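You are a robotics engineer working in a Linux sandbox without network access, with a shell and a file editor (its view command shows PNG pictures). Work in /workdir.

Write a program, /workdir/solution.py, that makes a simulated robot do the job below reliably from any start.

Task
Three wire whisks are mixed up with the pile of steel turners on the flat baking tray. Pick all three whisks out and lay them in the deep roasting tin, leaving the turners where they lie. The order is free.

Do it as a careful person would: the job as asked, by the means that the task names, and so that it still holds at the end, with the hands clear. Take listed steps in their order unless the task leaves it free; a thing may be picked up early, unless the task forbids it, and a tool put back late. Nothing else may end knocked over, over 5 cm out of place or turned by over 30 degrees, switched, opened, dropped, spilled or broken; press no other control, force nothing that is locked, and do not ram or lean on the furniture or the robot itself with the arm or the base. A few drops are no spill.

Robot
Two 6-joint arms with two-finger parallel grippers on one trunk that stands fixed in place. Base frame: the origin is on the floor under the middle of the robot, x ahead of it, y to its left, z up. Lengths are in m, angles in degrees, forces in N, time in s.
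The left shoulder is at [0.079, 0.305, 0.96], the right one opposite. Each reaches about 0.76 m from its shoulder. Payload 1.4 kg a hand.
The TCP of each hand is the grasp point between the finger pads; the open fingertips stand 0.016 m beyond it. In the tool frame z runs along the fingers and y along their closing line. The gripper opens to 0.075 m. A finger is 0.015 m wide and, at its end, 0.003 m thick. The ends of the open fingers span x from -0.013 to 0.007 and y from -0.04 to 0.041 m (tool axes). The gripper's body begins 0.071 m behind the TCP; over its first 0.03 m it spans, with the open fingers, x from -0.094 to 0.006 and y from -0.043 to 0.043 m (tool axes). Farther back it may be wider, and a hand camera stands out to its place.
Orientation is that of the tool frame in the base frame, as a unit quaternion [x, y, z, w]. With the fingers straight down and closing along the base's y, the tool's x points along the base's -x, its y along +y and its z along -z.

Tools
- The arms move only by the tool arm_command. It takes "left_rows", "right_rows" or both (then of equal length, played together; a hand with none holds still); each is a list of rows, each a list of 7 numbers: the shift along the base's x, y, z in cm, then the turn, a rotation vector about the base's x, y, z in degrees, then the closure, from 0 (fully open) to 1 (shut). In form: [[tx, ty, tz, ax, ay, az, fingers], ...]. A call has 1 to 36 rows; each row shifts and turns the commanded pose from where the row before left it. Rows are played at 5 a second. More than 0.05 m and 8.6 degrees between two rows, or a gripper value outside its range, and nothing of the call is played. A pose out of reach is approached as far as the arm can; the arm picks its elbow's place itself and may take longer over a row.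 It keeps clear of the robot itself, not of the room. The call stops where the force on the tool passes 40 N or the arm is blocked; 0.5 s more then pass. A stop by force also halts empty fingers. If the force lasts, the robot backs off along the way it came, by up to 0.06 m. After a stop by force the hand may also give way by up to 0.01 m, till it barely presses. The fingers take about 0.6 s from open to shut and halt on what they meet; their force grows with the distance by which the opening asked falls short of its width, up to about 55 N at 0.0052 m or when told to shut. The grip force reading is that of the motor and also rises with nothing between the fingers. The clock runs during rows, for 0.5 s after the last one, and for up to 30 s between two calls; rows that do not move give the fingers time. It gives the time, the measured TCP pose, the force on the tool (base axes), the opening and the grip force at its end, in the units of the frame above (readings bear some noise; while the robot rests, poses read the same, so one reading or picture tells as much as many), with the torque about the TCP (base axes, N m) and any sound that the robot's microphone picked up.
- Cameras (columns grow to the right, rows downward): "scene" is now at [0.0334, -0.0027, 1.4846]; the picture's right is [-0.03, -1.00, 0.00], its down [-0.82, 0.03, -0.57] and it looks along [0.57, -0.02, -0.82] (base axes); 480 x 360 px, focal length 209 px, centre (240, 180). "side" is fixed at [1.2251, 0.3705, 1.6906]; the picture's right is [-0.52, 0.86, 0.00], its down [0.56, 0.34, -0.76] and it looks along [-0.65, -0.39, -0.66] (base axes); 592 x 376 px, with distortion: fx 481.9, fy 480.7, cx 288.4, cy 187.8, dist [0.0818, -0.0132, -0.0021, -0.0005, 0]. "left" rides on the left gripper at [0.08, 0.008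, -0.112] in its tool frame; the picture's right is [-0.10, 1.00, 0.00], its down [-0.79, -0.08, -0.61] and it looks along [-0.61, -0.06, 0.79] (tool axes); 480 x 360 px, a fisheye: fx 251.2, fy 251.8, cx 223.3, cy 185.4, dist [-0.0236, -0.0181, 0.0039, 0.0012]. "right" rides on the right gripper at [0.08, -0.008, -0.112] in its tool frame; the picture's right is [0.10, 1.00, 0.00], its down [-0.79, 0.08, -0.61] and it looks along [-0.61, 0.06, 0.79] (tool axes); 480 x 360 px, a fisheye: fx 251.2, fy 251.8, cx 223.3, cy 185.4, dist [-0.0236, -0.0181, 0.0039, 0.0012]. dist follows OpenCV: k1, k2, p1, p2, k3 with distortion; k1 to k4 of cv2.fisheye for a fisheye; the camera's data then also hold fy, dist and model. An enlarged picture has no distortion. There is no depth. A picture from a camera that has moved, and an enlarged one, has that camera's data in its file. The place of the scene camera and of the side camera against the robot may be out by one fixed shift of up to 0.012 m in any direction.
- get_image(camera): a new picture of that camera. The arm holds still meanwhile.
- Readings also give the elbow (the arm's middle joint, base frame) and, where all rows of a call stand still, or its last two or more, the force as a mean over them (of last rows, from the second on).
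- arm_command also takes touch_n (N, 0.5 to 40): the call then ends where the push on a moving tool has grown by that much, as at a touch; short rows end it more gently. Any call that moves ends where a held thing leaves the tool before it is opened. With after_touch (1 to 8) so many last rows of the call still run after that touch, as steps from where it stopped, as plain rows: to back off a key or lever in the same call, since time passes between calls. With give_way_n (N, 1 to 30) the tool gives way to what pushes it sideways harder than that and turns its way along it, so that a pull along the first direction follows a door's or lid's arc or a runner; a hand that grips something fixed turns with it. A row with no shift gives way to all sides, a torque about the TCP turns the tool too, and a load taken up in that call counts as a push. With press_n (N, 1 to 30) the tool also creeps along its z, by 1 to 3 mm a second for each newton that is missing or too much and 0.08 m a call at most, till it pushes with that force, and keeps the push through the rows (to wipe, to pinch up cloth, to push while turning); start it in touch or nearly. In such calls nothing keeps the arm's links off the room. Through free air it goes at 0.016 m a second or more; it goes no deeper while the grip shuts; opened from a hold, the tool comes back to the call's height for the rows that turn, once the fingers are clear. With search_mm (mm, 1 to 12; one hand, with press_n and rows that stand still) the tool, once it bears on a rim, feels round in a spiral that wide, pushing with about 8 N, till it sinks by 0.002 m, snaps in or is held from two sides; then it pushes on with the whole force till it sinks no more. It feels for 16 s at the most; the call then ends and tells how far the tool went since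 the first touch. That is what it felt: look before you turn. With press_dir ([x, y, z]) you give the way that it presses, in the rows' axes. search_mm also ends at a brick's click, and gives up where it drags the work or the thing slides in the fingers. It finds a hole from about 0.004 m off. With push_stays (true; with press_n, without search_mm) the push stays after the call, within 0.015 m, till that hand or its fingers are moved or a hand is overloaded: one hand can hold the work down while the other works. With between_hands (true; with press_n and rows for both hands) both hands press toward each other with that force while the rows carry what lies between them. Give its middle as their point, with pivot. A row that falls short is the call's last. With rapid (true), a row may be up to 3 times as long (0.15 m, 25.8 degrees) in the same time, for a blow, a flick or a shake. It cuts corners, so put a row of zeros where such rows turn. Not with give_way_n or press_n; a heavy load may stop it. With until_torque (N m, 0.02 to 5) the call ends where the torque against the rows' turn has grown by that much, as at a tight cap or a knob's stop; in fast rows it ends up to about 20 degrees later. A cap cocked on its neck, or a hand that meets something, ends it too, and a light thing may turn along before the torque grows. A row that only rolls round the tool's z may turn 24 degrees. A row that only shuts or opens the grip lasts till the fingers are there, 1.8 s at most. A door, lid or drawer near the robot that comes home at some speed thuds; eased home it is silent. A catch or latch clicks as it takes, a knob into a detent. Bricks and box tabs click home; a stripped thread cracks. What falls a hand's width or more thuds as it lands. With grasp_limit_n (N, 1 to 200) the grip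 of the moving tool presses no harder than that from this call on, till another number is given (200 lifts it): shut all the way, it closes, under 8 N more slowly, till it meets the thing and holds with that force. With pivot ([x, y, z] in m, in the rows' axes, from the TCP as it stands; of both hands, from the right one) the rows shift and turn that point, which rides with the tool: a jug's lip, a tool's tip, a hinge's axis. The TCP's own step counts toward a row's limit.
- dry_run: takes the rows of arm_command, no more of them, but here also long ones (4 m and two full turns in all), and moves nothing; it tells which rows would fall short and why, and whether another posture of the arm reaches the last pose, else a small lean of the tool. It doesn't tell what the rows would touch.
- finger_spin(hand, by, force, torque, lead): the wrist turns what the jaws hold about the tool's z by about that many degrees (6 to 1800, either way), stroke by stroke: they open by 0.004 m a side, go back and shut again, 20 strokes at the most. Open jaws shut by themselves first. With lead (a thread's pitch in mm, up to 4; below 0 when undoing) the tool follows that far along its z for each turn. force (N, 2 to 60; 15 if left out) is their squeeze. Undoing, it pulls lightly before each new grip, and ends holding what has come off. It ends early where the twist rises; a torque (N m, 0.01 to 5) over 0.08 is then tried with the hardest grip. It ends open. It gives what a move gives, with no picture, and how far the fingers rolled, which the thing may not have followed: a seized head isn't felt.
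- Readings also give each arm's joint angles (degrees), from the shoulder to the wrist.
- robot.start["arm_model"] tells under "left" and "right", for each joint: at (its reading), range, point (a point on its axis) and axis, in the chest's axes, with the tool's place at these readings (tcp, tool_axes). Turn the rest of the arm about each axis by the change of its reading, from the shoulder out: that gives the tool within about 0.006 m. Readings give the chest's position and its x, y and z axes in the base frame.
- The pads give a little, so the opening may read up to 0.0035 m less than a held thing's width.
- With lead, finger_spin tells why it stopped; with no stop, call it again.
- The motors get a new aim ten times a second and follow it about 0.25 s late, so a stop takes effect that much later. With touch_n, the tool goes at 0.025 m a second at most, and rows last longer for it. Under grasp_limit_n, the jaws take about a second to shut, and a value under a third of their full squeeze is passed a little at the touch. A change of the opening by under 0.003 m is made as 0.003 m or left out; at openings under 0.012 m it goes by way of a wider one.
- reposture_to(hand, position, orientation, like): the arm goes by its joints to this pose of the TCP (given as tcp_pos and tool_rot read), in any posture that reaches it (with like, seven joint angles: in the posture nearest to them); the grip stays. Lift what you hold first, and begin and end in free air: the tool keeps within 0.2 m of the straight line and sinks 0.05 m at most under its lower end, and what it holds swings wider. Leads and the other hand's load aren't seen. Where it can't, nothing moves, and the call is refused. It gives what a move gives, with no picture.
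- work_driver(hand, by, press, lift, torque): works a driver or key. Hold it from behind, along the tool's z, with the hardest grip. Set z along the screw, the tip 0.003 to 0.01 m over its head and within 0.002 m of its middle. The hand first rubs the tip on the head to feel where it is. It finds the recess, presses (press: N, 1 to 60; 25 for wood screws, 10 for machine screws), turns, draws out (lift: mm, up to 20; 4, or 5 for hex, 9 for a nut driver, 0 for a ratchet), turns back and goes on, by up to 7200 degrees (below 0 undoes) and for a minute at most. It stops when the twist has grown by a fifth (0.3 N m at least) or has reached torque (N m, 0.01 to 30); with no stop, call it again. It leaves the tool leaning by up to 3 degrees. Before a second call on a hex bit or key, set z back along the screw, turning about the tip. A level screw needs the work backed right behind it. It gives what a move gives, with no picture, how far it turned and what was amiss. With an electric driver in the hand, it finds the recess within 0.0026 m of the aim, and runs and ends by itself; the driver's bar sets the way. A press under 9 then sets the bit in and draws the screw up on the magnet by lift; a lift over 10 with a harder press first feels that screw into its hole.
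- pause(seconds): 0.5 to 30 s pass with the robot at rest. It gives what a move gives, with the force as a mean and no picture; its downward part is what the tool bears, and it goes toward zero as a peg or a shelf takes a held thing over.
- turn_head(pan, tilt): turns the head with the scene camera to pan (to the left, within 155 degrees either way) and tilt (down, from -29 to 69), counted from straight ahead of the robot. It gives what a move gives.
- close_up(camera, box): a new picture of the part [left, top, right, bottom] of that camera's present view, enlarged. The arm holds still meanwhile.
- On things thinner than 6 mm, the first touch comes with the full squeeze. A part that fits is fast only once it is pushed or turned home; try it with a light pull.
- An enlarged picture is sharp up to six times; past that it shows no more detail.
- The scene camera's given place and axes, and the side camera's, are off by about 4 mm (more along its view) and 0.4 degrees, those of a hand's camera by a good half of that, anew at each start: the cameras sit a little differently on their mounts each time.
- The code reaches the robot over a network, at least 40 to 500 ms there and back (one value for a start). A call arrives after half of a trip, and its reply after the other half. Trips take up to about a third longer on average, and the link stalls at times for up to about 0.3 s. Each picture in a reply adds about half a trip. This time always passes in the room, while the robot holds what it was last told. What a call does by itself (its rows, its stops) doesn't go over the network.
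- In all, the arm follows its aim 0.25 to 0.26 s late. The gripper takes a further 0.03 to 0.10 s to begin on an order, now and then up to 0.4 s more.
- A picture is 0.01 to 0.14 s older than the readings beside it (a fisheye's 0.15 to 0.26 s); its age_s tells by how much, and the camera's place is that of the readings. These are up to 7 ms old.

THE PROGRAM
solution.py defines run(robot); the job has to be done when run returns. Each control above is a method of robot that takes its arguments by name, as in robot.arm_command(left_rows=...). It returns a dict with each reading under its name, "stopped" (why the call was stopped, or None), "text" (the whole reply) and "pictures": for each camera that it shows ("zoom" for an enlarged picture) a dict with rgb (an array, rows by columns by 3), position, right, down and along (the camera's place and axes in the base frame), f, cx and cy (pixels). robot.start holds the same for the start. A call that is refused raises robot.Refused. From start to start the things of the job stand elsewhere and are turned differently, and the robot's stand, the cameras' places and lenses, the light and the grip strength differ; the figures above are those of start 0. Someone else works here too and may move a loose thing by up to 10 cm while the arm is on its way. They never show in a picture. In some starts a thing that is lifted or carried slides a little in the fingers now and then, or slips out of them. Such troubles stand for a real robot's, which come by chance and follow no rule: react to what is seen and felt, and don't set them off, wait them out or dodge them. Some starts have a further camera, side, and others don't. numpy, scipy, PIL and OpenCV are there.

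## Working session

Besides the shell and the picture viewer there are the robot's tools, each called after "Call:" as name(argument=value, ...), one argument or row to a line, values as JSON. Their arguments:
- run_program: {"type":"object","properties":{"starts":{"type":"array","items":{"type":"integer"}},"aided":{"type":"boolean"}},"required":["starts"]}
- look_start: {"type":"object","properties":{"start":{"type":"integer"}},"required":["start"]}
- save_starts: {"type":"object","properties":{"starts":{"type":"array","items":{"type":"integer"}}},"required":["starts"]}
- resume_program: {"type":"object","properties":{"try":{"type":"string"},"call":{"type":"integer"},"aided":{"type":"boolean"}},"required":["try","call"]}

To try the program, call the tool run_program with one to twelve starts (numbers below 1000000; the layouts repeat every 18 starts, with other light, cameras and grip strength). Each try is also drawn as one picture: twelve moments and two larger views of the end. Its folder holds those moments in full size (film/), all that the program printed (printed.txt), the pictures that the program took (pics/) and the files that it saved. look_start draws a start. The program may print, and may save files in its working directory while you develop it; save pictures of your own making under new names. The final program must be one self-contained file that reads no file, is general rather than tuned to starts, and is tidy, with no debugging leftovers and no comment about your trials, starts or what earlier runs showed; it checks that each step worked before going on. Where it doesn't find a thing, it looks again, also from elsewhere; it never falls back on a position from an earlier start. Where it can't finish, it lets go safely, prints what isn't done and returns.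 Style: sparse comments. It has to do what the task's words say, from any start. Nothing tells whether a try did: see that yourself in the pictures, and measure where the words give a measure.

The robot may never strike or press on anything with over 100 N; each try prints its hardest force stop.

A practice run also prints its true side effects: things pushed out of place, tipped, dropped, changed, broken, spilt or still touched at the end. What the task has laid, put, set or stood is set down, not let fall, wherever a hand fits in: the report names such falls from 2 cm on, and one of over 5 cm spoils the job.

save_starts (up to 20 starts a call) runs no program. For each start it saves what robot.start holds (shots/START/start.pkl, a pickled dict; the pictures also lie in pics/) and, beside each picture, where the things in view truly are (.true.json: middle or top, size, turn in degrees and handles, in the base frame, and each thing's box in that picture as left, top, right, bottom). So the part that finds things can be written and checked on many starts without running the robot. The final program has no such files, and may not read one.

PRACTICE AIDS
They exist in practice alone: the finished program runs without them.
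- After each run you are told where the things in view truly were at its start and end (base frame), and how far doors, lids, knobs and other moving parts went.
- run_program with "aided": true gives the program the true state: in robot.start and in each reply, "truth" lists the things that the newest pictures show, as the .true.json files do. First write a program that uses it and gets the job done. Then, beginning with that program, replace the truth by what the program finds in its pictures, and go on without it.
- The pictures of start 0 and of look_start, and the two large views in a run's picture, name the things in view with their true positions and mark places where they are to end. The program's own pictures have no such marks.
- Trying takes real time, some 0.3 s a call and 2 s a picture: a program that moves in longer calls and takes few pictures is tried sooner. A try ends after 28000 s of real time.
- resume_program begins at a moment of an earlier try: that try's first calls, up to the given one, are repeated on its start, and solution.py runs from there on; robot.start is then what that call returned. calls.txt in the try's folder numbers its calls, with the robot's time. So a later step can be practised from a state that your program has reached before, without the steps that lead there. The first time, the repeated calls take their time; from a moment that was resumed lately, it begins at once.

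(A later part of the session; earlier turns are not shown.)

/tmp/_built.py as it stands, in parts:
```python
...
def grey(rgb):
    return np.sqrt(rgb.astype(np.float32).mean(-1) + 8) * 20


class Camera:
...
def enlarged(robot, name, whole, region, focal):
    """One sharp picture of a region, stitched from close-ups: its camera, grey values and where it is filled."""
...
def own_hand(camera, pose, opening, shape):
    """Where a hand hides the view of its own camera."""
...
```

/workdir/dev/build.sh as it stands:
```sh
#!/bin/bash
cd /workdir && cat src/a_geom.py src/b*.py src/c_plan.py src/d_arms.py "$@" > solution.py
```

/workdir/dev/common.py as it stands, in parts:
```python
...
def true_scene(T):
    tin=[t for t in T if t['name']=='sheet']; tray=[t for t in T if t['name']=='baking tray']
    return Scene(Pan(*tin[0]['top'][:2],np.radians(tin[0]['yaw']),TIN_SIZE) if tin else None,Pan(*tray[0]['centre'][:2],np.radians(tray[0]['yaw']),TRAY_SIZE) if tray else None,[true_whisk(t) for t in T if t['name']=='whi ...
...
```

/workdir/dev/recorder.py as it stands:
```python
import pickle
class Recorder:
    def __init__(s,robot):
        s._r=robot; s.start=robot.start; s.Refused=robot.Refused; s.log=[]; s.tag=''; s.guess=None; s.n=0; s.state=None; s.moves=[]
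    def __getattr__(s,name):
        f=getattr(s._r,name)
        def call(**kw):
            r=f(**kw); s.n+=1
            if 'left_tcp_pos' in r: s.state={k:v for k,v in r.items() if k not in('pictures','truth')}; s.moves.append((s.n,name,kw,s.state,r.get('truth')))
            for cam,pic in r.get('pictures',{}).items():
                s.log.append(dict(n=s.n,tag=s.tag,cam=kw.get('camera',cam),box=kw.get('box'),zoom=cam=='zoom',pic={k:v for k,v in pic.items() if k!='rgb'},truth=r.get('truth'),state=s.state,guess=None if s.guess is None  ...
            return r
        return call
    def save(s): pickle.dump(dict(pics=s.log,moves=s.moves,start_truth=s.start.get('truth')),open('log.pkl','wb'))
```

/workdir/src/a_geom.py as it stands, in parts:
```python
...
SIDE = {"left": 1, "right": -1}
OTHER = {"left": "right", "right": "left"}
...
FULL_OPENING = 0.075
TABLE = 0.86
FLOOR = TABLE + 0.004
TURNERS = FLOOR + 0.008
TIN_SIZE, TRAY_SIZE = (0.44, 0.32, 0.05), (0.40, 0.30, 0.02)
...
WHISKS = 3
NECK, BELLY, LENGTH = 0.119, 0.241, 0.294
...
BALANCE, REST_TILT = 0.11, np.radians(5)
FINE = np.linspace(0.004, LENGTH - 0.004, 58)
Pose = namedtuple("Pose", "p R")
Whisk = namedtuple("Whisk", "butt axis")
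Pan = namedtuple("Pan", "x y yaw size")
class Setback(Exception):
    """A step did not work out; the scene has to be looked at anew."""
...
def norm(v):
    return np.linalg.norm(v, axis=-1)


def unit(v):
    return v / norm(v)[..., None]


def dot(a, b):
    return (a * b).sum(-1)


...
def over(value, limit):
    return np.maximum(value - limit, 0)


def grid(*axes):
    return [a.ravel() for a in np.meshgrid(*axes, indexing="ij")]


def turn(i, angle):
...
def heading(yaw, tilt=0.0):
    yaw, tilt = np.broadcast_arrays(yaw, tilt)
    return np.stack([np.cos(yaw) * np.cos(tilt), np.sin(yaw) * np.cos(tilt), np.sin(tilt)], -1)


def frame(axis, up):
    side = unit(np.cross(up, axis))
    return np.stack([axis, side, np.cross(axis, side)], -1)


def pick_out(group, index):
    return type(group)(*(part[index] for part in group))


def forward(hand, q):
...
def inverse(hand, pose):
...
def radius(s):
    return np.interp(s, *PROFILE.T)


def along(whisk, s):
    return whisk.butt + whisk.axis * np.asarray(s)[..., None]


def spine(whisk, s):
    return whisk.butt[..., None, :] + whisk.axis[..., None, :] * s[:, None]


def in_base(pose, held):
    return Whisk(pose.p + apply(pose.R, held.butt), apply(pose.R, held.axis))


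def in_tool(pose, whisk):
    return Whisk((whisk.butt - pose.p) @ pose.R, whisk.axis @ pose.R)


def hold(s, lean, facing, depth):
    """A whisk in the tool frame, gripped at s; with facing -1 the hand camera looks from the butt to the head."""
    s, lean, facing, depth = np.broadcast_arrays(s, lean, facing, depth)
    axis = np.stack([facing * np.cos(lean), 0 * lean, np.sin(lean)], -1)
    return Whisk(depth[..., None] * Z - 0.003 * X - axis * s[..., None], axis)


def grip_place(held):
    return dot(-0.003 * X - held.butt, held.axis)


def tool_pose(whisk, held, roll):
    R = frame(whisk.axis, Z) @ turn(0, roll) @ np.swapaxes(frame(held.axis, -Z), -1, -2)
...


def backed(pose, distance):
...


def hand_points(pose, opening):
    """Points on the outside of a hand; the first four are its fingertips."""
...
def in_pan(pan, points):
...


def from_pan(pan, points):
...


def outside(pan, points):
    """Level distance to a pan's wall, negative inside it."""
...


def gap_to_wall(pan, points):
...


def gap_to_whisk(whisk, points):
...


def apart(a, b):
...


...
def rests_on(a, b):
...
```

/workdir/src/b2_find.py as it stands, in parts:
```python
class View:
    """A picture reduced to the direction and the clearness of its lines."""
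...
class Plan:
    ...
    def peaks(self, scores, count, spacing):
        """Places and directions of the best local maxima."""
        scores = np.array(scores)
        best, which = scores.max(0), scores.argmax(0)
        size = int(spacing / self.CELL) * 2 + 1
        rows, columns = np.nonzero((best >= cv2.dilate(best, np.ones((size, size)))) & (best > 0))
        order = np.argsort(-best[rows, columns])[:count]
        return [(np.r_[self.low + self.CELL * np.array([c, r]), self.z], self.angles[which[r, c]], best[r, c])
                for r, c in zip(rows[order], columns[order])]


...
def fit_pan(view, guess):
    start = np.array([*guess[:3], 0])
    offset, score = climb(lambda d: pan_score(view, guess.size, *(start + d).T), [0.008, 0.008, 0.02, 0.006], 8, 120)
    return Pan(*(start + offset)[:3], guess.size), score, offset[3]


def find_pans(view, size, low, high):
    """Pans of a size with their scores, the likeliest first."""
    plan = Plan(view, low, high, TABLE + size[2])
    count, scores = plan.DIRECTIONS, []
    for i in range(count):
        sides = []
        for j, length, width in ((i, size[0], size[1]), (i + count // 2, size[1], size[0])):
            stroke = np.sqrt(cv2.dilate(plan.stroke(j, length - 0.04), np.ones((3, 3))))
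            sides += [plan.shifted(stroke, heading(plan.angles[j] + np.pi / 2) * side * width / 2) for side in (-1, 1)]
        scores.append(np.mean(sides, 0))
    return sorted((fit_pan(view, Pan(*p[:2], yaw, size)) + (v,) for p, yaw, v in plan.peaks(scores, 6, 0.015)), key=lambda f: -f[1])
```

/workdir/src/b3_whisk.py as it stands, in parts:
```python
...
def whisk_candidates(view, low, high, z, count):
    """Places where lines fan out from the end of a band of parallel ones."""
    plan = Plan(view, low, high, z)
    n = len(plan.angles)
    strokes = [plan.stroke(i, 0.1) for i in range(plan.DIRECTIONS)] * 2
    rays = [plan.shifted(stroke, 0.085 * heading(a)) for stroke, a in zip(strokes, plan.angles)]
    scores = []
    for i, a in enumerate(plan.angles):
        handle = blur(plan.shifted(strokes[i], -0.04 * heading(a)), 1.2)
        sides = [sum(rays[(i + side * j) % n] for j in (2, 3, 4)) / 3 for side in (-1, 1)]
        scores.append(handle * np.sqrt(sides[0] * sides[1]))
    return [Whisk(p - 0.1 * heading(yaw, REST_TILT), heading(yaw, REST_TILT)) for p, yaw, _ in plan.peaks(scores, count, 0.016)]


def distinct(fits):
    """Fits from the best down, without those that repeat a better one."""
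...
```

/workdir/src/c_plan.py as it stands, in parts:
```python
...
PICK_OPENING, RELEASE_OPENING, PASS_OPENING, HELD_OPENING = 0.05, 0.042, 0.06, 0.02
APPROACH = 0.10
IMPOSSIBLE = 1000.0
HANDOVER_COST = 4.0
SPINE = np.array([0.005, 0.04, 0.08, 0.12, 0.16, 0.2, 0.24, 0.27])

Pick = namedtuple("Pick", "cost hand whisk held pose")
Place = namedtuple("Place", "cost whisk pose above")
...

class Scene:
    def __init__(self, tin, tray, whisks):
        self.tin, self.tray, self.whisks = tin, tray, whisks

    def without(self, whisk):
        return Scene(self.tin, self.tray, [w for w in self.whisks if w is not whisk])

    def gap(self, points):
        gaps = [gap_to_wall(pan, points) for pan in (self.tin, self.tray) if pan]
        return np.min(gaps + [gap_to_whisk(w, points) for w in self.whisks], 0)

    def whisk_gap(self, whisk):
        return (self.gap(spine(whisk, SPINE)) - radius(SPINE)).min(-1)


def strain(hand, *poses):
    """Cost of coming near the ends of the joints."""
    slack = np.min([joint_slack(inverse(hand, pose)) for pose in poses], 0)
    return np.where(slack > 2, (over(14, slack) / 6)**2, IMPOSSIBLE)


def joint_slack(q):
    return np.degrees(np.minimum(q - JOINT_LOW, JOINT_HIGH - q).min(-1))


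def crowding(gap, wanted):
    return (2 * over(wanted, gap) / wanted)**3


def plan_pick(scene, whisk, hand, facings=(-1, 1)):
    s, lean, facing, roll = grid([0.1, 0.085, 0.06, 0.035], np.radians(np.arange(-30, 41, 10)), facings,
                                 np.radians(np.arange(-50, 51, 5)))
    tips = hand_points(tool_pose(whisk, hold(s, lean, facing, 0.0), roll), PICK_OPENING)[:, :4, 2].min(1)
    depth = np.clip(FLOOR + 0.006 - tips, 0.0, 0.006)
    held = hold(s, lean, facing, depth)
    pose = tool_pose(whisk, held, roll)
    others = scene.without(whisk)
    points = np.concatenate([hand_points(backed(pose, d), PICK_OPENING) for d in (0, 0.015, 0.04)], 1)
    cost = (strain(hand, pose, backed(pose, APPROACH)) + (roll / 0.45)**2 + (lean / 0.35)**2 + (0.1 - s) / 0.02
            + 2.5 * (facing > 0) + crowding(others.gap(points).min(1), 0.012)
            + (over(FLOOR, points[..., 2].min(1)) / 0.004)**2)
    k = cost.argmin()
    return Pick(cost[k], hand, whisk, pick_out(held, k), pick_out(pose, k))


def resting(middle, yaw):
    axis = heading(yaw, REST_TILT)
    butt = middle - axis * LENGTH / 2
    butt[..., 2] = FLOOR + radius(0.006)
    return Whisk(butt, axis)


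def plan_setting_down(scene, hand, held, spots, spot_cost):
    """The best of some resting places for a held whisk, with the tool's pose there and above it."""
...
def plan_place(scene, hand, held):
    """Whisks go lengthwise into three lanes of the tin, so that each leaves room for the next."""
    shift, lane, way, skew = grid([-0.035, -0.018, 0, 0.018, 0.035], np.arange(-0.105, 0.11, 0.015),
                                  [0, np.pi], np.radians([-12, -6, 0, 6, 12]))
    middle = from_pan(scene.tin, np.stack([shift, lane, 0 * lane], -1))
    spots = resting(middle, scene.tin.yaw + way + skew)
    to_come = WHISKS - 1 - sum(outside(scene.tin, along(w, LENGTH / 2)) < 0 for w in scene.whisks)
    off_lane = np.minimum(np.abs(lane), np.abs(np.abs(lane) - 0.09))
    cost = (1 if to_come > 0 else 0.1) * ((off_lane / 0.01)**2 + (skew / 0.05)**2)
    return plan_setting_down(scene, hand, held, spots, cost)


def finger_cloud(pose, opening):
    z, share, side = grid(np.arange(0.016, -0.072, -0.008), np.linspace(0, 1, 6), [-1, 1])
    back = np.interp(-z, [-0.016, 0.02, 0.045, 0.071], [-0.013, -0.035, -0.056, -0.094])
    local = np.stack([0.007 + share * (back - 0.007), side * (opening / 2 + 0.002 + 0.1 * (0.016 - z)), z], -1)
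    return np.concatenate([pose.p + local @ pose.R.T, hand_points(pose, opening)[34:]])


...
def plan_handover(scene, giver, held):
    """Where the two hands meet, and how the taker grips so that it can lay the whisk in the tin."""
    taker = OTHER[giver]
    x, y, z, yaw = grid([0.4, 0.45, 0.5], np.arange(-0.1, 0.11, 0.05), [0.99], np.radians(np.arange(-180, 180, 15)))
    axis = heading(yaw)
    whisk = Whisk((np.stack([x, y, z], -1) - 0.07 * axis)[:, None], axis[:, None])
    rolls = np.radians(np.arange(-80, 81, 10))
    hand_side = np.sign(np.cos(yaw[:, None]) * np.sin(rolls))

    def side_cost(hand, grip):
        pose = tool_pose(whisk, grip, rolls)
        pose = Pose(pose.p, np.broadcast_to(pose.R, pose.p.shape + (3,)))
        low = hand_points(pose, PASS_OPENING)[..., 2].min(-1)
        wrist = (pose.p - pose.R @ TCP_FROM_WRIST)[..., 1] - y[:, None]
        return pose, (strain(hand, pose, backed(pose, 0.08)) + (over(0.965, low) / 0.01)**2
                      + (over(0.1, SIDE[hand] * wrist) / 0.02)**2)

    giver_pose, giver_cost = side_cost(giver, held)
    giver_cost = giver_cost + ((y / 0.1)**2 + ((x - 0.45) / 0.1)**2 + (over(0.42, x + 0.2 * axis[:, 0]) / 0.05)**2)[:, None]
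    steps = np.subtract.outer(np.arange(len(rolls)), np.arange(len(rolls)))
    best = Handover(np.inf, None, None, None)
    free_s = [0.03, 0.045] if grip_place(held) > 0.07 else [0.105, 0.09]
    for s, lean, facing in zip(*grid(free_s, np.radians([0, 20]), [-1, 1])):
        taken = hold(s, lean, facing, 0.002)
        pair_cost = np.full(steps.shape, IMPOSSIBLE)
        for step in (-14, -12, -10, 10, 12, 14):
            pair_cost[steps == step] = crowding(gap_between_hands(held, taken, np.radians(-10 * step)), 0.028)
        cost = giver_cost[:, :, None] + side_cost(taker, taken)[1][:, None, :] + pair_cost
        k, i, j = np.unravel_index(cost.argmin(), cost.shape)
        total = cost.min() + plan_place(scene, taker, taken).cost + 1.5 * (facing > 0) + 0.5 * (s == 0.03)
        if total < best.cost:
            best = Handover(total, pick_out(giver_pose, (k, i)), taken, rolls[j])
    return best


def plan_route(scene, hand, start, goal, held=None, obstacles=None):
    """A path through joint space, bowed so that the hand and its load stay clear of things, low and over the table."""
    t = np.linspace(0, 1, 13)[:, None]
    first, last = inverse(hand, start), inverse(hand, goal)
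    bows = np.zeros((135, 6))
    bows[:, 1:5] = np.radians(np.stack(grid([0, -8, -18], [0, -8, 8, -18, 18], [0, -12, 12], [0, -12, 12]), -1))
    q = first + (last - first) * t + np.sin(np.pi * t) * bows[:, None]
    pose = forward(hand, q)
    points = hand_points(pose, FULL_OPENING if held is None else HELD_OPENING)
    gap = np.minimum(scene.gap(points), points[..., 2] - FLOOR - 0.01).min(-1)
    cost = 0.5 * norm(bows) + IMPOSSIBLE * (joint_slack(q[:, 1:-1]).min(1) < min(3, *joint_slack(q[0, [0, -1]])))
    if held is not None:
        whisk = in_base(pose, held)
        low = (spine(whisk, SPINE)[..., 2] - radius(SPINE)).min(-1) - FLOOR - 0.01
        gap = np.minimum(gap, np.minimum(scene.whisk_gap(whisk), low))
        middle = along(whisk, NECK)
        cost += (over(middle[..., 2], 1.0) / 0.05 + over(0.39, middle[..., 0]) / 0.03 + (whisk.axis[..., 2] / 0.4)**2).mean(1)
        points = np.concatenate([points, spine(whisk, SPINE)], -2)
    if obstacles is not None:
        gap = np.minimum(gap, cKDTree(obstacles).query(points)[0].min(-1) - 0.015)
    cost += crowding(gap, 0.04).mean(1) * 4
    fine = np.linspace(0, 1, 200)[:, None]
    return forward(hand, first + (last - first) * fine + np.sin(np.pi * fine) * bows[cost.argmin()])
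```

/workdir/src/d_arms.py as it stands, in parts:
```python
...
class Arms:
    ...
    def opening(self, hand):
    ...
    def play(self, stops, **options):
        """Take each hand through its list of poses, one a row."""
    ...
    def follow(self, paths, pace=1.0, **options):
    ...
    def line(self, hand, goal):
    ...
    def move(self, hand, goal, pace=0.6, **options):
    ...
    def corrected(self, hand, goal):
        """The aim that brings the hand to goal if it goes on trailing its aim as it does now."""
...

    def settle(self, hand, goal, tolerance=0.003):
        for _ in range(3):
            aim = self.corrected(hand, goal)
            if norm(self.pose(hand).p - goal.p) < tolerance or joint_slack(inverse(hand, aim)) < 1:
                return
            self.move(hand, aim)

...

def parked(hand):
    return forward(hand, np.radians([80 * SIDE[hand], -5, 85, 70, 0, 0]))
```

```bash
cd /workdir && python3 - <<'E'
s=open('src/c_plan.py').read()
s=s.replace('''    hand_side = np.sign(np.cos(yaw[:, None]) * np.sin(rolls))
''','')
s=s.replace('''class Scene:
    def __init__(self, tin, tray, whisks):
        self.tin, self.tray, self.whisks = tin, tray, whisks

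    def without(self, whisk):
        return Scene(self.tin, self.tray, [w for w in self.whisks if w is not whisk])

    def gap(self, points):
        gaps = [gap_to_wall(pan, points) for pan in (self.tin, self.tray) if pan]
        return np.min(gaps + [gap_to_whisk(w, points) for w in self.whisks], 0)
''','''class Scene:
    """The pans, and the whisks in the order in which they came to lie."""

    def __init__(self, tin, tray, whisks):
        self.tin, self.tray, self.whisks = tin, tray, whisks
        self.pans = [pan for pan in (tin, tray) if pan]

    def without(self, whisk):
        return Scene(self.tin, self.tray, [w for w in self.whisks if w is not whisk])

    def split(self, whisk):
        """The scene that was there before a whisk, and the whisks that came after it."""
        k = [w is whisk for w in self.whisks].index(True)
        return Scene(self.tin, self.tray, self.whisks[:k]), self.whisks[k + 1:]

    def in_tin(self, whisk):
        return outside(self.tin, spine(whisk, FINE)).max() < 0.004

    def let_down(self, whisk):
        """The height at its balance point and the slope with which a whisk rests on what is under it."""
        points = spine(whisk, FINE)
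        ground = np.where(outside(self.tray, points) < 0, TURNERS, FLOOR) if self.tray else np.full(len(FINE), FLOOR)
        walls = [np.where(abs(outside(pan, points)) < 0.003, TABLE + pan.size[2], 0) for pan in self.pans]
        needed = np.max([ground] + walls + [rests_on(whisk, w) for w in self.whisks], 0) + radius(FINE)
        slopes = np.linspace(-0.4, 0.4, 81)
        heights = (needed - slopes[:, None] * (FINE - BALANCE)).max(1)
        return heights.min(), slopes[heights.argmin()]

    def gap(self, points):
        return np.min([gap_to_wall(pan, points) for pan in self.pans] + [gap_to_whisk(w, points) for w in self.whisks], 0)
''')
a=s.index('def plan_pick'); b=s.index('def resting')
s=s[:a]+'''def plan_pick(scene, whisk, hand, failures=()):
    """The best grip on a whisk's handle; it differs from grips that have failed at the same place."""
    s, lean, facing, roll = grid([0.093, 0.08, 0.06, 0.035], np.radians(np.arange(-30, 41, 10)), [-1, 1],
                                 np.radians(np.arange(-50, 51, 5)))
    tips = hand_points(tool_pose(whisk, hold(s, lean, facing, 0.0), roll), PICK_OPENING)[:, :4, 2].min(1)
    held = hold(s, lean, facing, np.clip(FLOOR + 0.004 - tips, -0.002, 0.006))
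    pose = tool_pose(whisk, held, roll)
    points = np.concatenate([hand_points(backed(pose, d), PICK_OPENING) for d in (0, 0.015, 0.04)], 1)
    cost = (strain(hand, pose, backed(pose, APPROACH)) + (roll / 0.45)**2 + (lean / 0.35)**2 + (0.093 - s) / 0.015
            + 2.5 * (facing > 0) + crowding(scene.without(whisk).gap(points).min(1), 0.012)
            + (over(FLOOR, points[..., 2].min(1)) / 0.004)**2)
    for failed in failures:
        cost += 3 * np.exp(-(norm(pose.p - failed.p) / 0.025)**2)
    k = cost.argmin()
    return Pick(cost[k], hand, whisk, pick_out(held, k), pick_out(pose, k), roll[k])


def plan_lift(hand, pose):
    """As straight up as the arm's reach allows."""
    for slant in (0, 0.5):
        lifted = Pose(pose.p + APPROACH * (Z - slant * pose.R[:, 2] * [1, 1, 0]), pose.R)
        if joint_slack(inverse(hand, lifted)) > 5:
            return lifted
    return backed(pose, APPROACH)


'''+s[b:]
s=s.replace('"cost hand whisk held pose"','"cost hand whisk held pose roll"')
s=s.replace('''def resting(middle, yaw):
    axis = heading(yaw, REST_TILT)
    butt = middle - axis * LENGTH / 2
    butt[..., 2] = FLOOR + radius(0.006)
''','''def resting(middle, yaw, ground):
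    axis = heading(yaw, REST_TILT)
    butt = middle - axis * LENGTH / 2
    butt[..., 2] = ground + radius(0.006)
''')
s=s.replace("spots = resting(middle, scene.tin.yaw + way + skew)","spots = resting(middle, scene.tin.yaw + way + skew, FLOOR)")
s=s.replace("sum(outside(scene.tin, along(w, LENGTH / 2)) < 0 for w in scene.whisks)","sum(map(scene.in_tin, scene.whisks))")
s=s.replace('''def finger_cloud''','''def plan_put_back(scene, hand, held):
    """A free place across the tray, for a whisk that cannot go on to the tin."""
    lane, way = grid(np.arange(-0.13, 0.131, 0.01), [-np.pi / 2, np.pi / 2])
    spots = resting(from_pan(scene.tray, lane[:, None] * X), scene.tray.yaw + way, TURNERS)
    return plan_setting_down(Scene(scene.tin, None, scene.whisks), hand, held, spots, 0 * lane)


def finger_cloud''')
s=s.replace("free_s = [0.03, 0.045] if grip_place(held) > 0.07 else [0.105, 0.09]","free_s = [0.028, 0.04] if grip_place(held) > 0.07 else [0.1, 0.088]")
s=s.replace("0.5 * (s == 0.03)","0.5 * (s == free_s[0])")
open('src/c_plan.py','w').write(s)
E
cat > src/e_job.py <<'E'
# ---------------------------------------------------------------- looking

WORKSPACE = (0.26, -0.7), (1.02, 0.74)
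HEAD_TURNS = (0, 52), (20, 48), (-20, 48)
PAN_SEEN, WHISK_SEEN, WHISK_SEEN_CLOSE = 0.72, 1.7, 1.35


class Eyes:
    def __init__(self, robot, arms):
        self.robot, self.arms = robot, arms

    def from_head(self, low, high):
        whole = self.robot.get_image(camera="scene")["pictures"]["scene"]
        region = np.stack(grid(*np.linspace(low, high, 25).T, [FLOOR + 0.02]), -1)
        return View(*enlarged(self.robot, "scene", whole, region, 800))

    def from_hand(self, hand):
        picture = self.robot.get_image(camera=hand)["pictures"][hand]
        camera, values = Camera(picture), grey(picture["rgb"])
        in_circle = norm(np.dstack(np.indices(values.shape)[::-1]) - camera.centre) < 0.98 * camera.focal[0]
        hidden = own_hand(camera, self.arms.pose(hand), self.arms.opening(hand), values.shape)
        return View(camera, values, in_circle & ~hidden)

    def survey(self, before):
        """The pans and the whisks, with the head turned other ways while something is missing."""
        tin, tray, found = None, None, []
        for pan, tilt in HEAD_TURNS:
            self.robot.turn_head(pan=pan, tilt=tilt)
            view = self.from_head(*WORKSPACE)
            tin = tin or next((p for p, score in find_pans(view, TIN_SIZE, *WORKSPACE) if score > PAN_SEEN), None)
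            tray = tray or next((p for p, score in find_pans(view, TRAY_SIZE, *WORKSPACE) if score > PAN_SEEN
                                 and not (tin and outside(tin, np.array([p.x, p.y, 0])) < 0.08)), None)
            fits = [fit_whisk(view, guess, Z, [0.012, 0.005, 0.004, 0.04, 0.06], [0.05, 0.03, 0.01, 0.2, 0.1])
                    for guess in before + whisk_candidates(view, *WORKSPACE, FLOOR + 0.026, 12)]
            found = distinct(found + [fit for fit in fits if fit[1] > WHISK_SEEN])[:WHISKS]
            if tin and tray and len(found) == WHISKS:
                break
        if pan != HEAD_TURNS[0][0]:
            self.robot.turn_head(pan=HEAD_TURNS[0][0], tilt=HEAD_TURNS[0][1])

        def age(fit):
            return next((k for k, known in enumerate(before) if apart(known, fit[0]) < 0.04), WHISKS), fit[1]

        scene = Scene(tin, tray, [])
        for whisk, _ in sorted(found, key=age):
            scene.whisks.append(laid_down(scene, view.camera, whisk))
        return scene

    def find_tin(self, tin):
        low, high = np.array([tin.x, tin.y]) - 0.36, np.array([tin.x, tin.y]) + 0.36
        view = self.from_head(np.maximum(low, WORKSPACE[0]), np.minimum(high, WORKSPACE[1]))
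        stayed = fit_pan(view, tin)
        moved = next(((p, score) for p, score in find_pans(view, TIN_SIZE, low, high)
                      if np.hypot(p.x - tin.x, p.y - tin.y) < 0.14), stayed)
        return moved[0] if moved[1] > stayed[1] + 0.03 else tin

    def find_lying(self, hand, under, expected):
        """The whisk below a hand, if it is still about where it was."""
        view, middle = self.from_hand(hand), along(expected, BALANCE)
        guesses = [expected] + whisk_candidates(view, middle[:2] - 0.3, middle[:2] + 0.3, middle[2], 5)
        fits = [fit_whisk(view, guess, Z, [0.012, 0.01, 0.001, 0.06, 0.04], [0.05, 0.05, 0.001, 0.3, 0.04]) for guess in guesses]
        for whisk, score in distinct(fits):
            if score > WHISK_SEEN_CLOSE and apart(whisk, expected) < 0.05:
                return laid_down(under, view.camera, whisk)
        raise Setback("the whisk is not where it was")

    def centre_on(self, hand, expected):
        """A close look that corrects a lying whisk sideways only."""
        whisk, score = fit_whisk(self.from_hand(hand), expected, Z, [0.004, 0.006, 0.001, 0.03, 0.03], [0.01, 0.03, 0.001, 0.2, 0.04])
        if score < WHISK_SEEN_CLOSE or apart(whisk, expected) > 0.025:
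            raise Setback("the whisk has moved")
        across = frame(expected.axis, Z)[:, 1]
        axis = unit(expected.axis + across * dot(whisk.axis, across))
        return Whisk(along(expected, BALANCE) + across * dot(along(whisk, BALANCE) - along(expected, BALANCE), across) - BALANCE * axis, axis)

    def find_offered(self, hand, giver, expected):
        """The whisk in the other hand; it can only have shifted in the plane between that hand's fingers."""
        view, normal = self.from_hand(hand), self.arms.pose(giver).R[:, 1]
        fits = [fit_whisk(view, Whisk(along(expected, s), expected.axis), normal, [0.012, 0.012, 0.002, 0.1, 0.02],
                          [0.03, 0.04, 0.002, 0.3, 0.02]) for s in (-0.015, 0, 0.015)]
        whisk, score = distinct(fits)[0]
        if score < WHISK_SEEN_CLOSE:
            raise Setback("the whisk is not seen in the other hand")
        return whisk


def laid_down(scene, camera, whisk):
    """A whisk moved along the camera's lines of sight to the height at which it must rest."""
    places = np.array([0.02, BALANCE, 0.2])
    rays = spine(whisk, places) - camera.position
    for _ in range(2):
        height, slope = scene.let_down(whisk)
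        near, middle, far = camera.position + rays * ((height + slope * (places - BALANCE) - camera.position[2]) / rays[:, 2])[:, None]
        whisk = Whisk(middle - BALANCE * unit(far - near), unit(far - near))
    return whisk


# ---------------------------------------------------------------- the job

ROUNDS = 14
HANDLE_WIDTH = (0.011, 0.028)


class Job:
    def __init__(self, robot):
        self.robot = robot
        self.arms = Arms(robot)
        self.eyes = Eyes(robot, self.arms)
        self.scene = Scene(None, None, [])
        self.held = dict.fromkeys(SIDE)
        self.laid = 0
        self.failures = []

    def holding(self, hand):
        return self.held[hand] is not None and self.arms.opening(hand) > 0.004

    def check_grip(self, hand):
        if not self.holding(hand):
            raise Setback("the whisk has slipped out")

    def obstacles(self, hand):
        """The other hand with its load."""
        other = OTHER[hand]
        load = [spine(in_base(self.arms.pose(other), self.held[other]), SPINE)] if self.holding(other) else []
        return np.concatenate([self.arms.points(other)] + load)

    def route(self, hand, goal):
        held = self.held[hand] if self.holding(hand) else None
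        path = plan_route(self.scene, hand, self.arms.aim[hand], goal, held, self.obstacles(hand))
        self.arms.follow({hand: path}, 1.0 if held is None else 0.8)

    def clear_the_view(self):
        arms, t = self.arms, np.linspace(0, 1, 200)[:, None]
        arms.follow({hand: arms.line(hand, Pose(np.r_[aim.p[:2], 1.0], aim.R)) for hand, aim in arms.aim.items()})
        arms.follow({hand: forward(hand, (1 - t) * inverse(hand, aim) + t * inverse(hand, parked(hand)))
                     for hand, aim in arms.aim.items()})

    def choose(self, whisks):
        """The easiest pick among whisks that no other lies on."""
        picks = []
        for whisk in whisks:
            covered = any(rests_on(later, whisk).any() for later in self.scene.split(whisk)[1])
            for hand in SIDE:
                pick = plan_pick(self.scene, whisk, hand, self.failures)
                if pick.cost < IMPOSSIBLE:
                    picks.append((pick.cost + 30 * covered + min(plan_place(self.scene.without(whisk), hand, pick.held).cost, 12), pick))
        return min(picks, key=lambda entry: entry[0])[1] if picks else None

    def hover(self, pick):
        """Bring the hand over a whisk and plan the grip again from what its camera sees."""
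        hand = pick.hand
        self.arms.prepare(hand, PICK_OPENING)
        for _ in range(3):
            raised = backed(pick.pose, APPROACH)
            lookout = Pose(raised.p + 0.02 * pick.held.axis[0] * -pick.pose.R[:, 0], raised.R)
            self.route(hand, lookout if joint_slack(inverse(hand, lookout)) > 3 else raised)
            whisk = self.eyes.find_lying(hand, self.scene.split(pick.whisk)[0], pick.whisk)
            self.scene.whisks = [whisk if w is pick.whisk else w for w in self.scene.whisks]
            last, pick = pick, plan_pick(self.scene, whisk, hand, self.failures)
            if pick.cost >= IMPOSSIBLE:
                break
            if apart(whisk, last.whisk) < 0.025:
                pose = tool_pose(whisk, last.held, last.roll)
                return last._replace(whisk=whisk, pose=pose) if strain(hand, pose) < IMPOSSIBLE else pick
        raise Setback("there is no good grip on the whisk")

    def take_up(self, pick):
        arms, hand = self.arms, pick.hand
        self.failures.append(pick.pose)
        pick = self.hover(pick)
        arms.move(hand, arms.corrected(hand, backed(pick.pose, 0.045)))
        pose = tool_pose(self.eyes.centre_on(hand, pick.whisk), pick.held, pick.roll)
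        arms.reach(hand, pose)
        arms.set_opening(hand, 0)
        if not HANDLE_WIDTH[0] < arms.opening(hand) < HANDLE_WIDTH[1]:
            raise Setback("the fingers did not close on the handle")
        self.held[hand], self.scene = pick.held, self.scene.without(pick.whisk)
        arms.move(hand, plan_lift(hand, pose))
        self.check_grip(hand)
        self.failures.pop()

    def hand_over(self, giver, handover):
        arms, taker = self.arms, OTHER[giver]
        self.route(giver, handover.giver_pose)
        self.check_grip(giver)
        whisk = in_base(arms.pose(giver), self.held[giver])
        arms.prepare(taker, PASS_OPENING)
        self.route(taker, backed(tool_pose(whisk, handover.taken, handover.roll), 0.08))
        for distance in (0.045, 0):
            self.check_grip(giver)
            whisk = self.eyes.find_offered(taker, giver, whisk)
            taken = clear_of_giver(handover.taken, self.held[giver], in_tool(arms.pose(giver), whisk))
            arms.reach(taker, backed(tool_pose(whisk, taken, handover.roll), distance), settle=distance == 0)
        arms.set_opening(taker, 0)
        if not HANDLE_WIDTH[0] < arms.opening(taker) < HANDLE_WIDTH[1]:
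            raise Setback("the second hand did not close on the handle")
        self.held[taker] = taken
        self.withdraw(giver)
        self.check_grip(taker)

    def withdraw(self, hand):
        """Open a hand that bears nothing, draw it back and park it."""
        arms = self.arms
        self.held[hand] = None
        if arms.opening(hand) < RELEASE_OPENING - 0.003:
            arms.set_opening(hand, RELEASE_OPENING)
        if norm(arms.aim[hand].p - parked(hand).p) < 0.03:
            return
        ways = [backed(arms.aim[hand], distance) for distance in (0.08, 0.06, 0.04, 0.02)]
        back = next((way for way in ways if joint_slack(inverse(hand, way)) > 2), None)
        if back:
            arms.move(hand, back)
        self.route(hand, parked(hand))

    def set_down(self, hand, place):
        arms = self.arms
        arms.move(hand, Pose(0.75 * place.pose.p + 0.25 * place.above.p, place.pose.R))
        self.check_grip(hand)
        arms.reach(hand, Pose(place.pose.p - 0.004 * Z, place.pose.R))
        self.check_grip(hand)
        if arms.pose(hand).p[2] > place.pose.p[2] + 0.02:
            arms.move(hand, place.above)
            raise Setback("something is in the way of the whisk")
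        self.held[hand] = None
        arms.set_opening(hand, RELEASE_OPENING)
        self.scene.whisks.append(place.whisk)

    def deliver(self, hand):
        """Lay the whisk in the tin, by way of the other hand where that is much easier."""
        passed = 0
        for _ in range(4):
            place = plan_place(self.scene, hand, self.held[hand])
            if place.cost > HANDOVER_COST + 2 and passed < 2:
                handover = plan_handover(self.scene, hand, self.held[hand])
                if handover.cost + HANDOVER_COST < min(place.cost, IMPOSSIBLE):
                    self.hand_over(hand, handover)
                    hand, passed = OTHER[hand], passed + 1
                    place = plan_place(self.scene, hand, self.held[hand])
            if place.cost >= IMPOSSIBLE:
                raise Setback("the tin is out of reach")
            self.route(hand, place.above)
            self.check_grip(hand)
            tin = self.eyes.find_tin(self.scene.tin)
            if tin is self.scene.tin:
                self.set_down(hand, place)
                self.laid += 1
                self.withdraw(hand)
                return
            self.scene = self.scene.with_tin_at(tin)
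        raise Setback("the tin does not stay in its place")

    def put_away(self, hand):
        """Set down a whisk that cannot be delivered: in the tin if the hand gets there, or else on the tray."""
        plans = [plan_place] + [plan_put_back] * bool(self.scene.tray)
        place = min((plan(self.scene, hand, self.held[hand]) for plan in plans), key=lambda p: p.cost)
        if place.cost >= IMPOSSIBLE:
            raise Setback("there is no place for the whisk")
        self.route(hand, place.above)
        self.set_down(hand, place)

    def lower_in_place(self, hand):
        """The last resort: straight down until the whisk bears on something."""
        aim = self.arms.aim[hand]
        self.held[hand] = None
        self.arms.move(hand, Pose(np.r_[aim.p[:2], TURNERS + 0.008], aim.R), 0.3, touch_n=8)

    def recover(self):
        """Bring both hands back empty, without letting a whisk fall."""
        bearer = next((hand for hand in SIDE if self.holding(hand)), None)
        for hand in sorted(SIDE, key=lambda hand: hand == bearer):
            for step in (self.put_away, self.put_away, self.lower_in_place) * (hand == bearer):
                if self.holding(hand):
                    self.attempt(step, hand)
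            any(self.attempt(self.withdraw, hand) for _ in range(3))

    def attempt(self, step, *arguments):
        try:
            step(*arguments)
            return True
        except (Setback, self.robot.Refused) as setback:
            print(f"Setback: {setback}.")
            return False

    def transfer(self, pick):
        self.take_up(pick)
        self.deliver(pick.hand)

    def run(self):
        if not any(self.attempt(self.clear_the_view) for _ in range(2)):
            print("Not done: the arms could not be moved clear; no whisk was moved.")
            return
        for round_ in range(ROUNDS + 1):
            self.scene = self.eyes.survey(self.scene.whisks)
            if not self.scene.tin:
                print("Not done: the roasting tin was not found.")
                return
            inside = [w for w in self.scene.whisks if self.scene.in_tin(w)]
            self.laid = min(self.laid, len(inside))
            # A whisk that fell into the tin is taken up again and laid properly.
            todo = [w for w in self.scene.whisks if not self.scene.in_tin(w)] + inside[self.laid:]
            pick = self.choose(todo) if round_ < ROUNDS else None
            if pick is None:
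                break
            if not self.attempt(self.transfer, pick):
                self.recover()
        missing = WHISKS - len(inside)
        print(f"Not done: {missing} of the whisks not seen in the tin." if missing else "Done: all three whisks lie in the tin.")


def run(robot):
    Job(robot).run()
E
python3 - <<'E'
s=open('/workdir/src/c_plan.py').read()
s=s.replace('''    def split(self''','''    def with_tin_at(self, tin):
        """The scene after the tin has been moved with all that lies in it."""
        swing = (tin.yaw - self.tin.yaw + np.pi / 2) % np.pi - np.pi / 2
        tin = tin._replace(yaw=self.tin.yaw + swing)
        return Scene(tin, self.tray, [Whisk(from_pan(tin, in_pan(self.tin, w.butt)), turn(2, swing) @ w.axis)
                                      if self.in_tin(w) else w for w in self.whisks])

    def split(self''')
s=s.replace('''def plan_route''','''def clear_of_giver(taken, planned, seen):
    """The taker's grip, shifted along the handle by as much as the giver's grip is nearer to it than planned."""
    way = np.sign(grip_place(taken) - grip_place(planned))
    shift = way * over(way * (grip_place(seen) - grip_place(planned)), 0.003)
    if not 0.014 < grip_place(taken) + shift < NECK - 0.006:
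        raise Setback("the first hand leaves no room on the handle")
    return Whisk(taken.butt - shift * taken.axis, taken.axis)


def plan_route''')
open('/workdir/src/c_plan.py','w').write(s)
s=open('/workdir/src/d_arms.py').read()
a=s.index('    def settle'); b=s.index('def parked')
s=s[:a]+'''    def reach(self, hand, goal, settle=True):
        for k in range(3 if settle else 1):
            aim = self.corrected(hand, goal)
            if joint_slack(inverse(hand, aim)) < 1:
                aim = goal
            self.move(hand, aim, 0.4)
            if norm(self.pose(hand).p - goal.p) < 0.004 + 0.001 * k:
                return

    def prepare(self, hand, opening):
        """The fingers go to this opening during the next move."""
        self.closure[hand] = float(np.clip(1 - opening / FULL_OPENING, 0, 1))

    def set_opening(self, hand, opening):
        self.prepare(hand, opening)
        self.play({hand: [self.aim[hand]] * 3})


'''+s[b:]
open('/workdir/src/d_arms.py','w').write(s)
s=open('/workdir/src/b2_find.py').read()
s=s.replace("return Pan(*(start + offset)[:3], guess.size), score, offset[3]","return Pan(*(start + offset)[:3], guess.size), score")
s=s.replace("sorted((fit_pan(view, Pan(*p[:2], yaw, size)) + (v,) for p, yaw, v in plan.peaks(scores, 6, 0.015)), key=lambda f: -f[1])","sorted((fit_pan(view, Pan(*p[:2], yaw, size)) for p, yaw in plan.peaks(scores, 6, 0.015)), key=lambda fit: -fit[1])")
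s=s.replace(", self.angles[which[r, c]], best[r, c])",", self.angles[which[r, c]])")
open('/workdir/src/b2_find.py','w').write(s)
s=open('/workdir/src/b3_whisk.py').read()
s=s.replace("for p, yaw, _ in plan.peaks","for p, yaw in plan.peaks")
open('/workdir/src/b3_whisk.py','w').write(s)
E
cat > dev/debug.py <<'E'
import pickle,time,traceback
_LOG=dict(fits=[],events=[])
_ctx=dict(view=None,n=0,job=None)
def _say(*a):
    j=_ctx['job']; _LOG['events'].append('t%.0f c%d '%(j.arms.reading['t'],j.robot.n)+' '.join(str(x) for x in a))
def _w(w): return '(%.3f %.3f %.3f y%.0f t%.0f)'%(*along(w,.146),np.degrees(np.arctan2(w.axis[1],w.axis[0])),np.degrees(np.arcsin(w.axis[2])))
def _truth(j,near=None):
    T=j.robot.log[-1]['truth'] if j.robot.log else None
    if not T: return ''
    W=[t for t in T if t['name']=='whisk']
    if near is not None and W: W=[min(W,key=lambda t:norm(np.array(t['centre'])-along(near,.146)))]
    return 'TRUE '+' '.join('(%.3f %.3f %.3f y%.0f)'%(*t['centre'],t['yaw']) for t in W)
_fw=fit_whisk
def fit_whisk(view,guess,up,spread,trust):
    r=_fw(view,guess,up,spread,trust); _LOG['fits'].append((len(_ctx['job'].robot.log)-1,tuple(guess),tuple(r[0]),r[1])); return r
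def _wrap(cls,name,after):
    f=getattr(cls,name)
    def g(self,*a,**k):
        n0=len(_LOG['fits']); _ctx['job'].robot.tag=name if cls is Eyes else _ctx['job'].robot.tag
        try: r=f(self,*a,**k)
        except Setback as e:
            _say(name,'RAISED',e,[round(x[3],2) for x in _LOG['fits'][n0:]]); raise
        after(self,r,[x for x in _LOG['fits'][n0:]],*a); return r
    setattr(cls,name,g)
def _sc(F,k=4): return [round(float(s),2) for w,s in distinct([(Whisk(*f[2]),f[3]) for f in F])[:k]]
_wrap(Eyes,'survey',lambda s,r,F,*a:_say('survey tin',r.tin and np.round(r.tin[:3],3),'tray',r.tray and np.round(r.tray[:3],3),*map(_w,r.whisks),_sc(F,5),_truth(_ctx['job'])))
_wrap(Eyes,'find_tin',lambda s,r,F,t:_say('tin','same' if r is t else np.round(r[:3],3)))
_wrap(Eyes,'find_lying',lambda s,r,F,h,u,e:_say('lying',h,_w(r),'d%.0f'%(1000*apart(r,e)),_sc(F),_truth(_ctx['job'],r)))
_wrap(Eyes,'centre_on',lambda s,r,F,h,e:_say('centre',_w(r),'d%.0f'%(1000*apart(r,e)),_sc(F)))
_wrap(Eyes,'find_offered',lambda s,r,F,h,g,e:_say('offered',_w(r),'exp',_w(e),'s%.3f'%grip_place(in_tool(s.arms.pose(g),r)),_sc(F),_truth(_ctx['job'],r)))
_wrap(Arms,'reach',lambda s,r,F,h,g,*a:_say('reach',h,((s.pose(h).p-g.p)*1000).round(0),'lag',((s.pose(h).p-s.aim[h].p)*1000).round(0),'F',s.reading[h+'_wrist_force']))
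_wrap(Arms,'set_opening',lambda s,r,F,h,o:_say('grip',h,o,s.opening(h),'F',s.reading[h+'_wrist_force']))
_wrap(Job,'choose',lambda s,r,F,W:_say('choose',r and (r.hand,round(float(r.cost),1),_w(r.whisk),'s%.3f'%grip_place(r.held),'ax',r.held.axis.round(2).tolist(),'roll%.0f'%np.degrees(r.roll))))
def _inhand(s,h,tag):
    if s.holding(h): _say(tag,h,'w',s.arms.opening(h),'believed',_w(in_base(s.arms.pose(h),s.held[h])))
_wrap(Job,'route',lambda s,r,F,h,g:_inhand(s,h,'routed'))
_wrap(Job,'set_down',lambda s,r,F,h,p:_say('set down',h,'cost%.1f'%p.cost,_w(p.whisk)))
_wrap(Job,'hand_over',lambda s,r,F,h,p:_say('handed over cost%.1f'%p.cost,'taken s%.3f'%grip_place(p.taken),p.taken.axis.round(2),'roll%.0f'%np.degrees(p.roll)))
_wrap(Job,'recover',lambda s,r,F:_say('recovered'))
_att=Job.attempt
def _attempt(self,step,*a):
    ok=_att(self,step,*a)
    if not ok: _say('FAILED',step.__name__,self.arms.reading['stopped'])
    return ok
Job.attempt=_attempt
def run(robot):
    rec=Recorder(robot); _ctx['job']=j=Job(rec)
    try: j.run()
    finally:
        rec.save(); pickle.dump(_LOG,open('fits.pkl','wb')); open('events.txt','w').write('\n'.join(_LOG['events'])+'\n')
E
dev/build.sh src/e_job.py dev/recorder.py dev/debug.py; python3 -c "import solution"
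cat > dev/t6.py <<'E'
exec(open('/workdir/dev/common.py').read()); load('a','b','c','d','e')
import glob
for st in range(18):
    if st==6: continue
    sc=true_scene(json.load(open(f'shots/{st}/pics/000_scene.true.json'))['things'])
    if not sc.tin or not sc.tray: print(st,'incomplete'); continue
    W=sc.whisks; sc.whisks=[]
    for w in W:
        h,sl=sc.let_down(w); a=heading(np.arctan2(w.axis[1],w.axis[0]),np.arctan(sl)); m=along(w,BALANCE); m[2]=h
        sc.whisks.append(Whisk(m-BALANCE*a,a))
    j=Job.__new__(Job); j.scene=sc; j.failures=[]; out=[]
    for k in range(len(W)):
        p=j.choose([w for w in j.scene.whisks if not j.scene.in_tin(w)]); j.scene=j.scene.without(p.whisk)
        pl=plan_place(j.scene,p.hand,p.held); ho=plan_handover(j.scene,p.hand,p.held); pb=plan_put_back(j.scene,p.hand,p.held)
        s='%s%.1f s%.2f f%d z%.3f pb%.0f dir%.0f ho%.0f'%(p.hand[0],p.cost,grip_place(p.held),np.sign(p.held.axis[0]),p.pose.p[2],pb.cost,pl.cost,ho.cost)
        if ho.cost+HANDOVER_COST<pl.cost: pl=plan_place(j.scene,OTHER[p.hand],ho.taken); s+=' H s%.3f f%d'%(grip_place(ho.taken),np.sign(ho.taken.axis[0]))
        j.scene.whisks.append(pl.whisk); out.append(s)
    print(st,' | '.join(out))
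E
python3 dev/t6.py
```

```text
0 l0.0 s0.09 f-1 z0.889 pb0 dir6 ho2 H s0.039 f-1 | l0.2 s0.09 f-1 z0.889 pb0 dir1000 ho2 H s0.039 f-1 | l0.5 s0.09 f-1 z0.891 pb0 dir1000 ho2 H s0.039 f-1
1 r4.8 s0.10 f1 z0.895 pb2 dir0 ho1004 | r7.2 s0.10 f1 z0.894 pb1 dir0 ho1006 | l1.2 s0.09 f-1 z0.895 pb0 dir1000 ho2 H s0.039 f-1
2 l0.0 s0.09 f-1 z0.889 pb0 dir4 ho2 | l0.2 s0.09 f-1 z0.889 pb0 dir16 ho3 H s0.039 f-1 | l0.3 s0.09 f-1 z0.891 pb0 dir1000 ho5 H s0.039 f-1
3 l1.2 s0.09 f-1 z0.895 pb2 dir4 ho2 | r4.6 s0.09 f1 z0.895 pb2 dir1 ho9 | r7.2 s0.10 f1 z0.895 pb2 dir2 ho9
4 l0.0 s0.09 f-1 z0.889 pb0 dir1000 ho2 H s0.039 f-1 | l0.2 s0.09 f-1 z0.889 pb0 dir1000 ho2 H s0.039 f-1 | l0.5 s0.09 f-1 z0.891 pb0 dir1000 ho3 H s0.039 f-1
5 l0.0 s0.09 f-1 z0.889 pb0 dir10 ho2 H s0.039 f-1 | l0.2 s0.09 f-1 z0.889 pb0 dir10 ho2 H s0.039 f-1 | l0.6 s0.09 f-1 z0.893 pb0 dir6 ho2
7 l0.9 s0.09 f-1 z0.893 pb2 dir1000 ho3 H s0.039 f-1 | l1.7 s0.09 f-1 z0.890 pb1 dir1000 ho5 H s0.027 f-1 | l2.2 s0.09 f-1 z0.890 pb1 dir1000 ho8 H s0.027 f-1
8 l0.0 s0.09 f-1 z0.889 pb0 dir1000 ho2 H s0.039 f-1 | l0.2 s0.09 f-1 z0.889 pb0 dir1000 ho2 H s0.039 f-1 | l0.5 s0.09 f-1 z0.891 pb0 dir1000 ho3 H s0.039 f-1
9 l0.1 s0.09 f-1 z0.889 pb0 dir1000 ho2 H s0.039 f-1 | l0.3 s0.09 f-1 z0.891 pb0 dir1000 ho3 H s0.039 f-1 | l0.9 s0.09 f-1 z0.894 pb0 dir1000 ho4 H s0.039 f-1
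10 l0.9 s0.09 f-1 z0.893 pb1 dir0 ho2 | l1.0 s0.09 f-1 z0.890 pb0 dir2 ho3 | l1.3 s0.09 f-1 z0.890 pb0 dir5 ho4
11 r4.4 s0.09 f1 z0.895 pb2 dir0 ho6 | r6.6 s0.10 f1 z0.894 pb1 dir1 ho9 | r6.9 s0.10 f-1 z0.896 pb7 dir2 ho23
12 r3.8 s0.09 f1 z0.892 pb1 dir2 ho8 | r5.3 s0.10 f1 z0.895 pb1 dir2 ho8 | l0.6 s0.09 f-1 z0.893 pb0 dir1000 ho2 H s0.039 f-1
13 r4.1 s0.09 f1 z0.893 pb2 dir2 ho5 | r8.3 s0.10 f1 z0.894 pb1 dir0 ho11 | r5.3 s0.10 f1 z0.895 pb2 dir3 ho8
14 l0.0 s0.09 f-1 z0.889 pb0 dir2 ho2 | l0.2 s0.09 f-1 z0.889 pb0 dir4 ho2 | l0.6 s0.09 f-1 z0.893 pb0 dir1000 ho3 H s0.039 f-1
15 r6.6 s0.10 f1 z0.894 pb4 dir0 ho7 | l0.3 s0.09 f-1 z0.891 pb0 dir1000 ho3 H s0.039 f-1 | l0.9 s0.09 f-1 z0.894 pb0 dir1000 ho4 H s0.039 f-1
16 l0.6 s0.09 f-1 z0.892 pb2 dir2 ho2 | r4.1 s0.09 f1 z0.893 pb2 dir7 ho7 | r5.9 s0.10 f1 z0.895 pb2 dir5 ho20
17 l0.6 s0.09 f-1 z0.892 pb1 dir1 ho2 | r5.3 s0.10 f1 z0.895 pb4 dir1 ho6 | r8.1 s0.10 f1 z0.894 pb2 dir0 ho8
```

```bash
cd /workdir && sed -i 's/pick.held).cost, 12), pick))/pick.held).cost, HANDOVER_COST + 3), pick))/' src/e_job.py && dev/build.sh src/e_job.py dev/recorder.py dev/debug.py; python3 -c "import solution"
```

```text
(no output)
```

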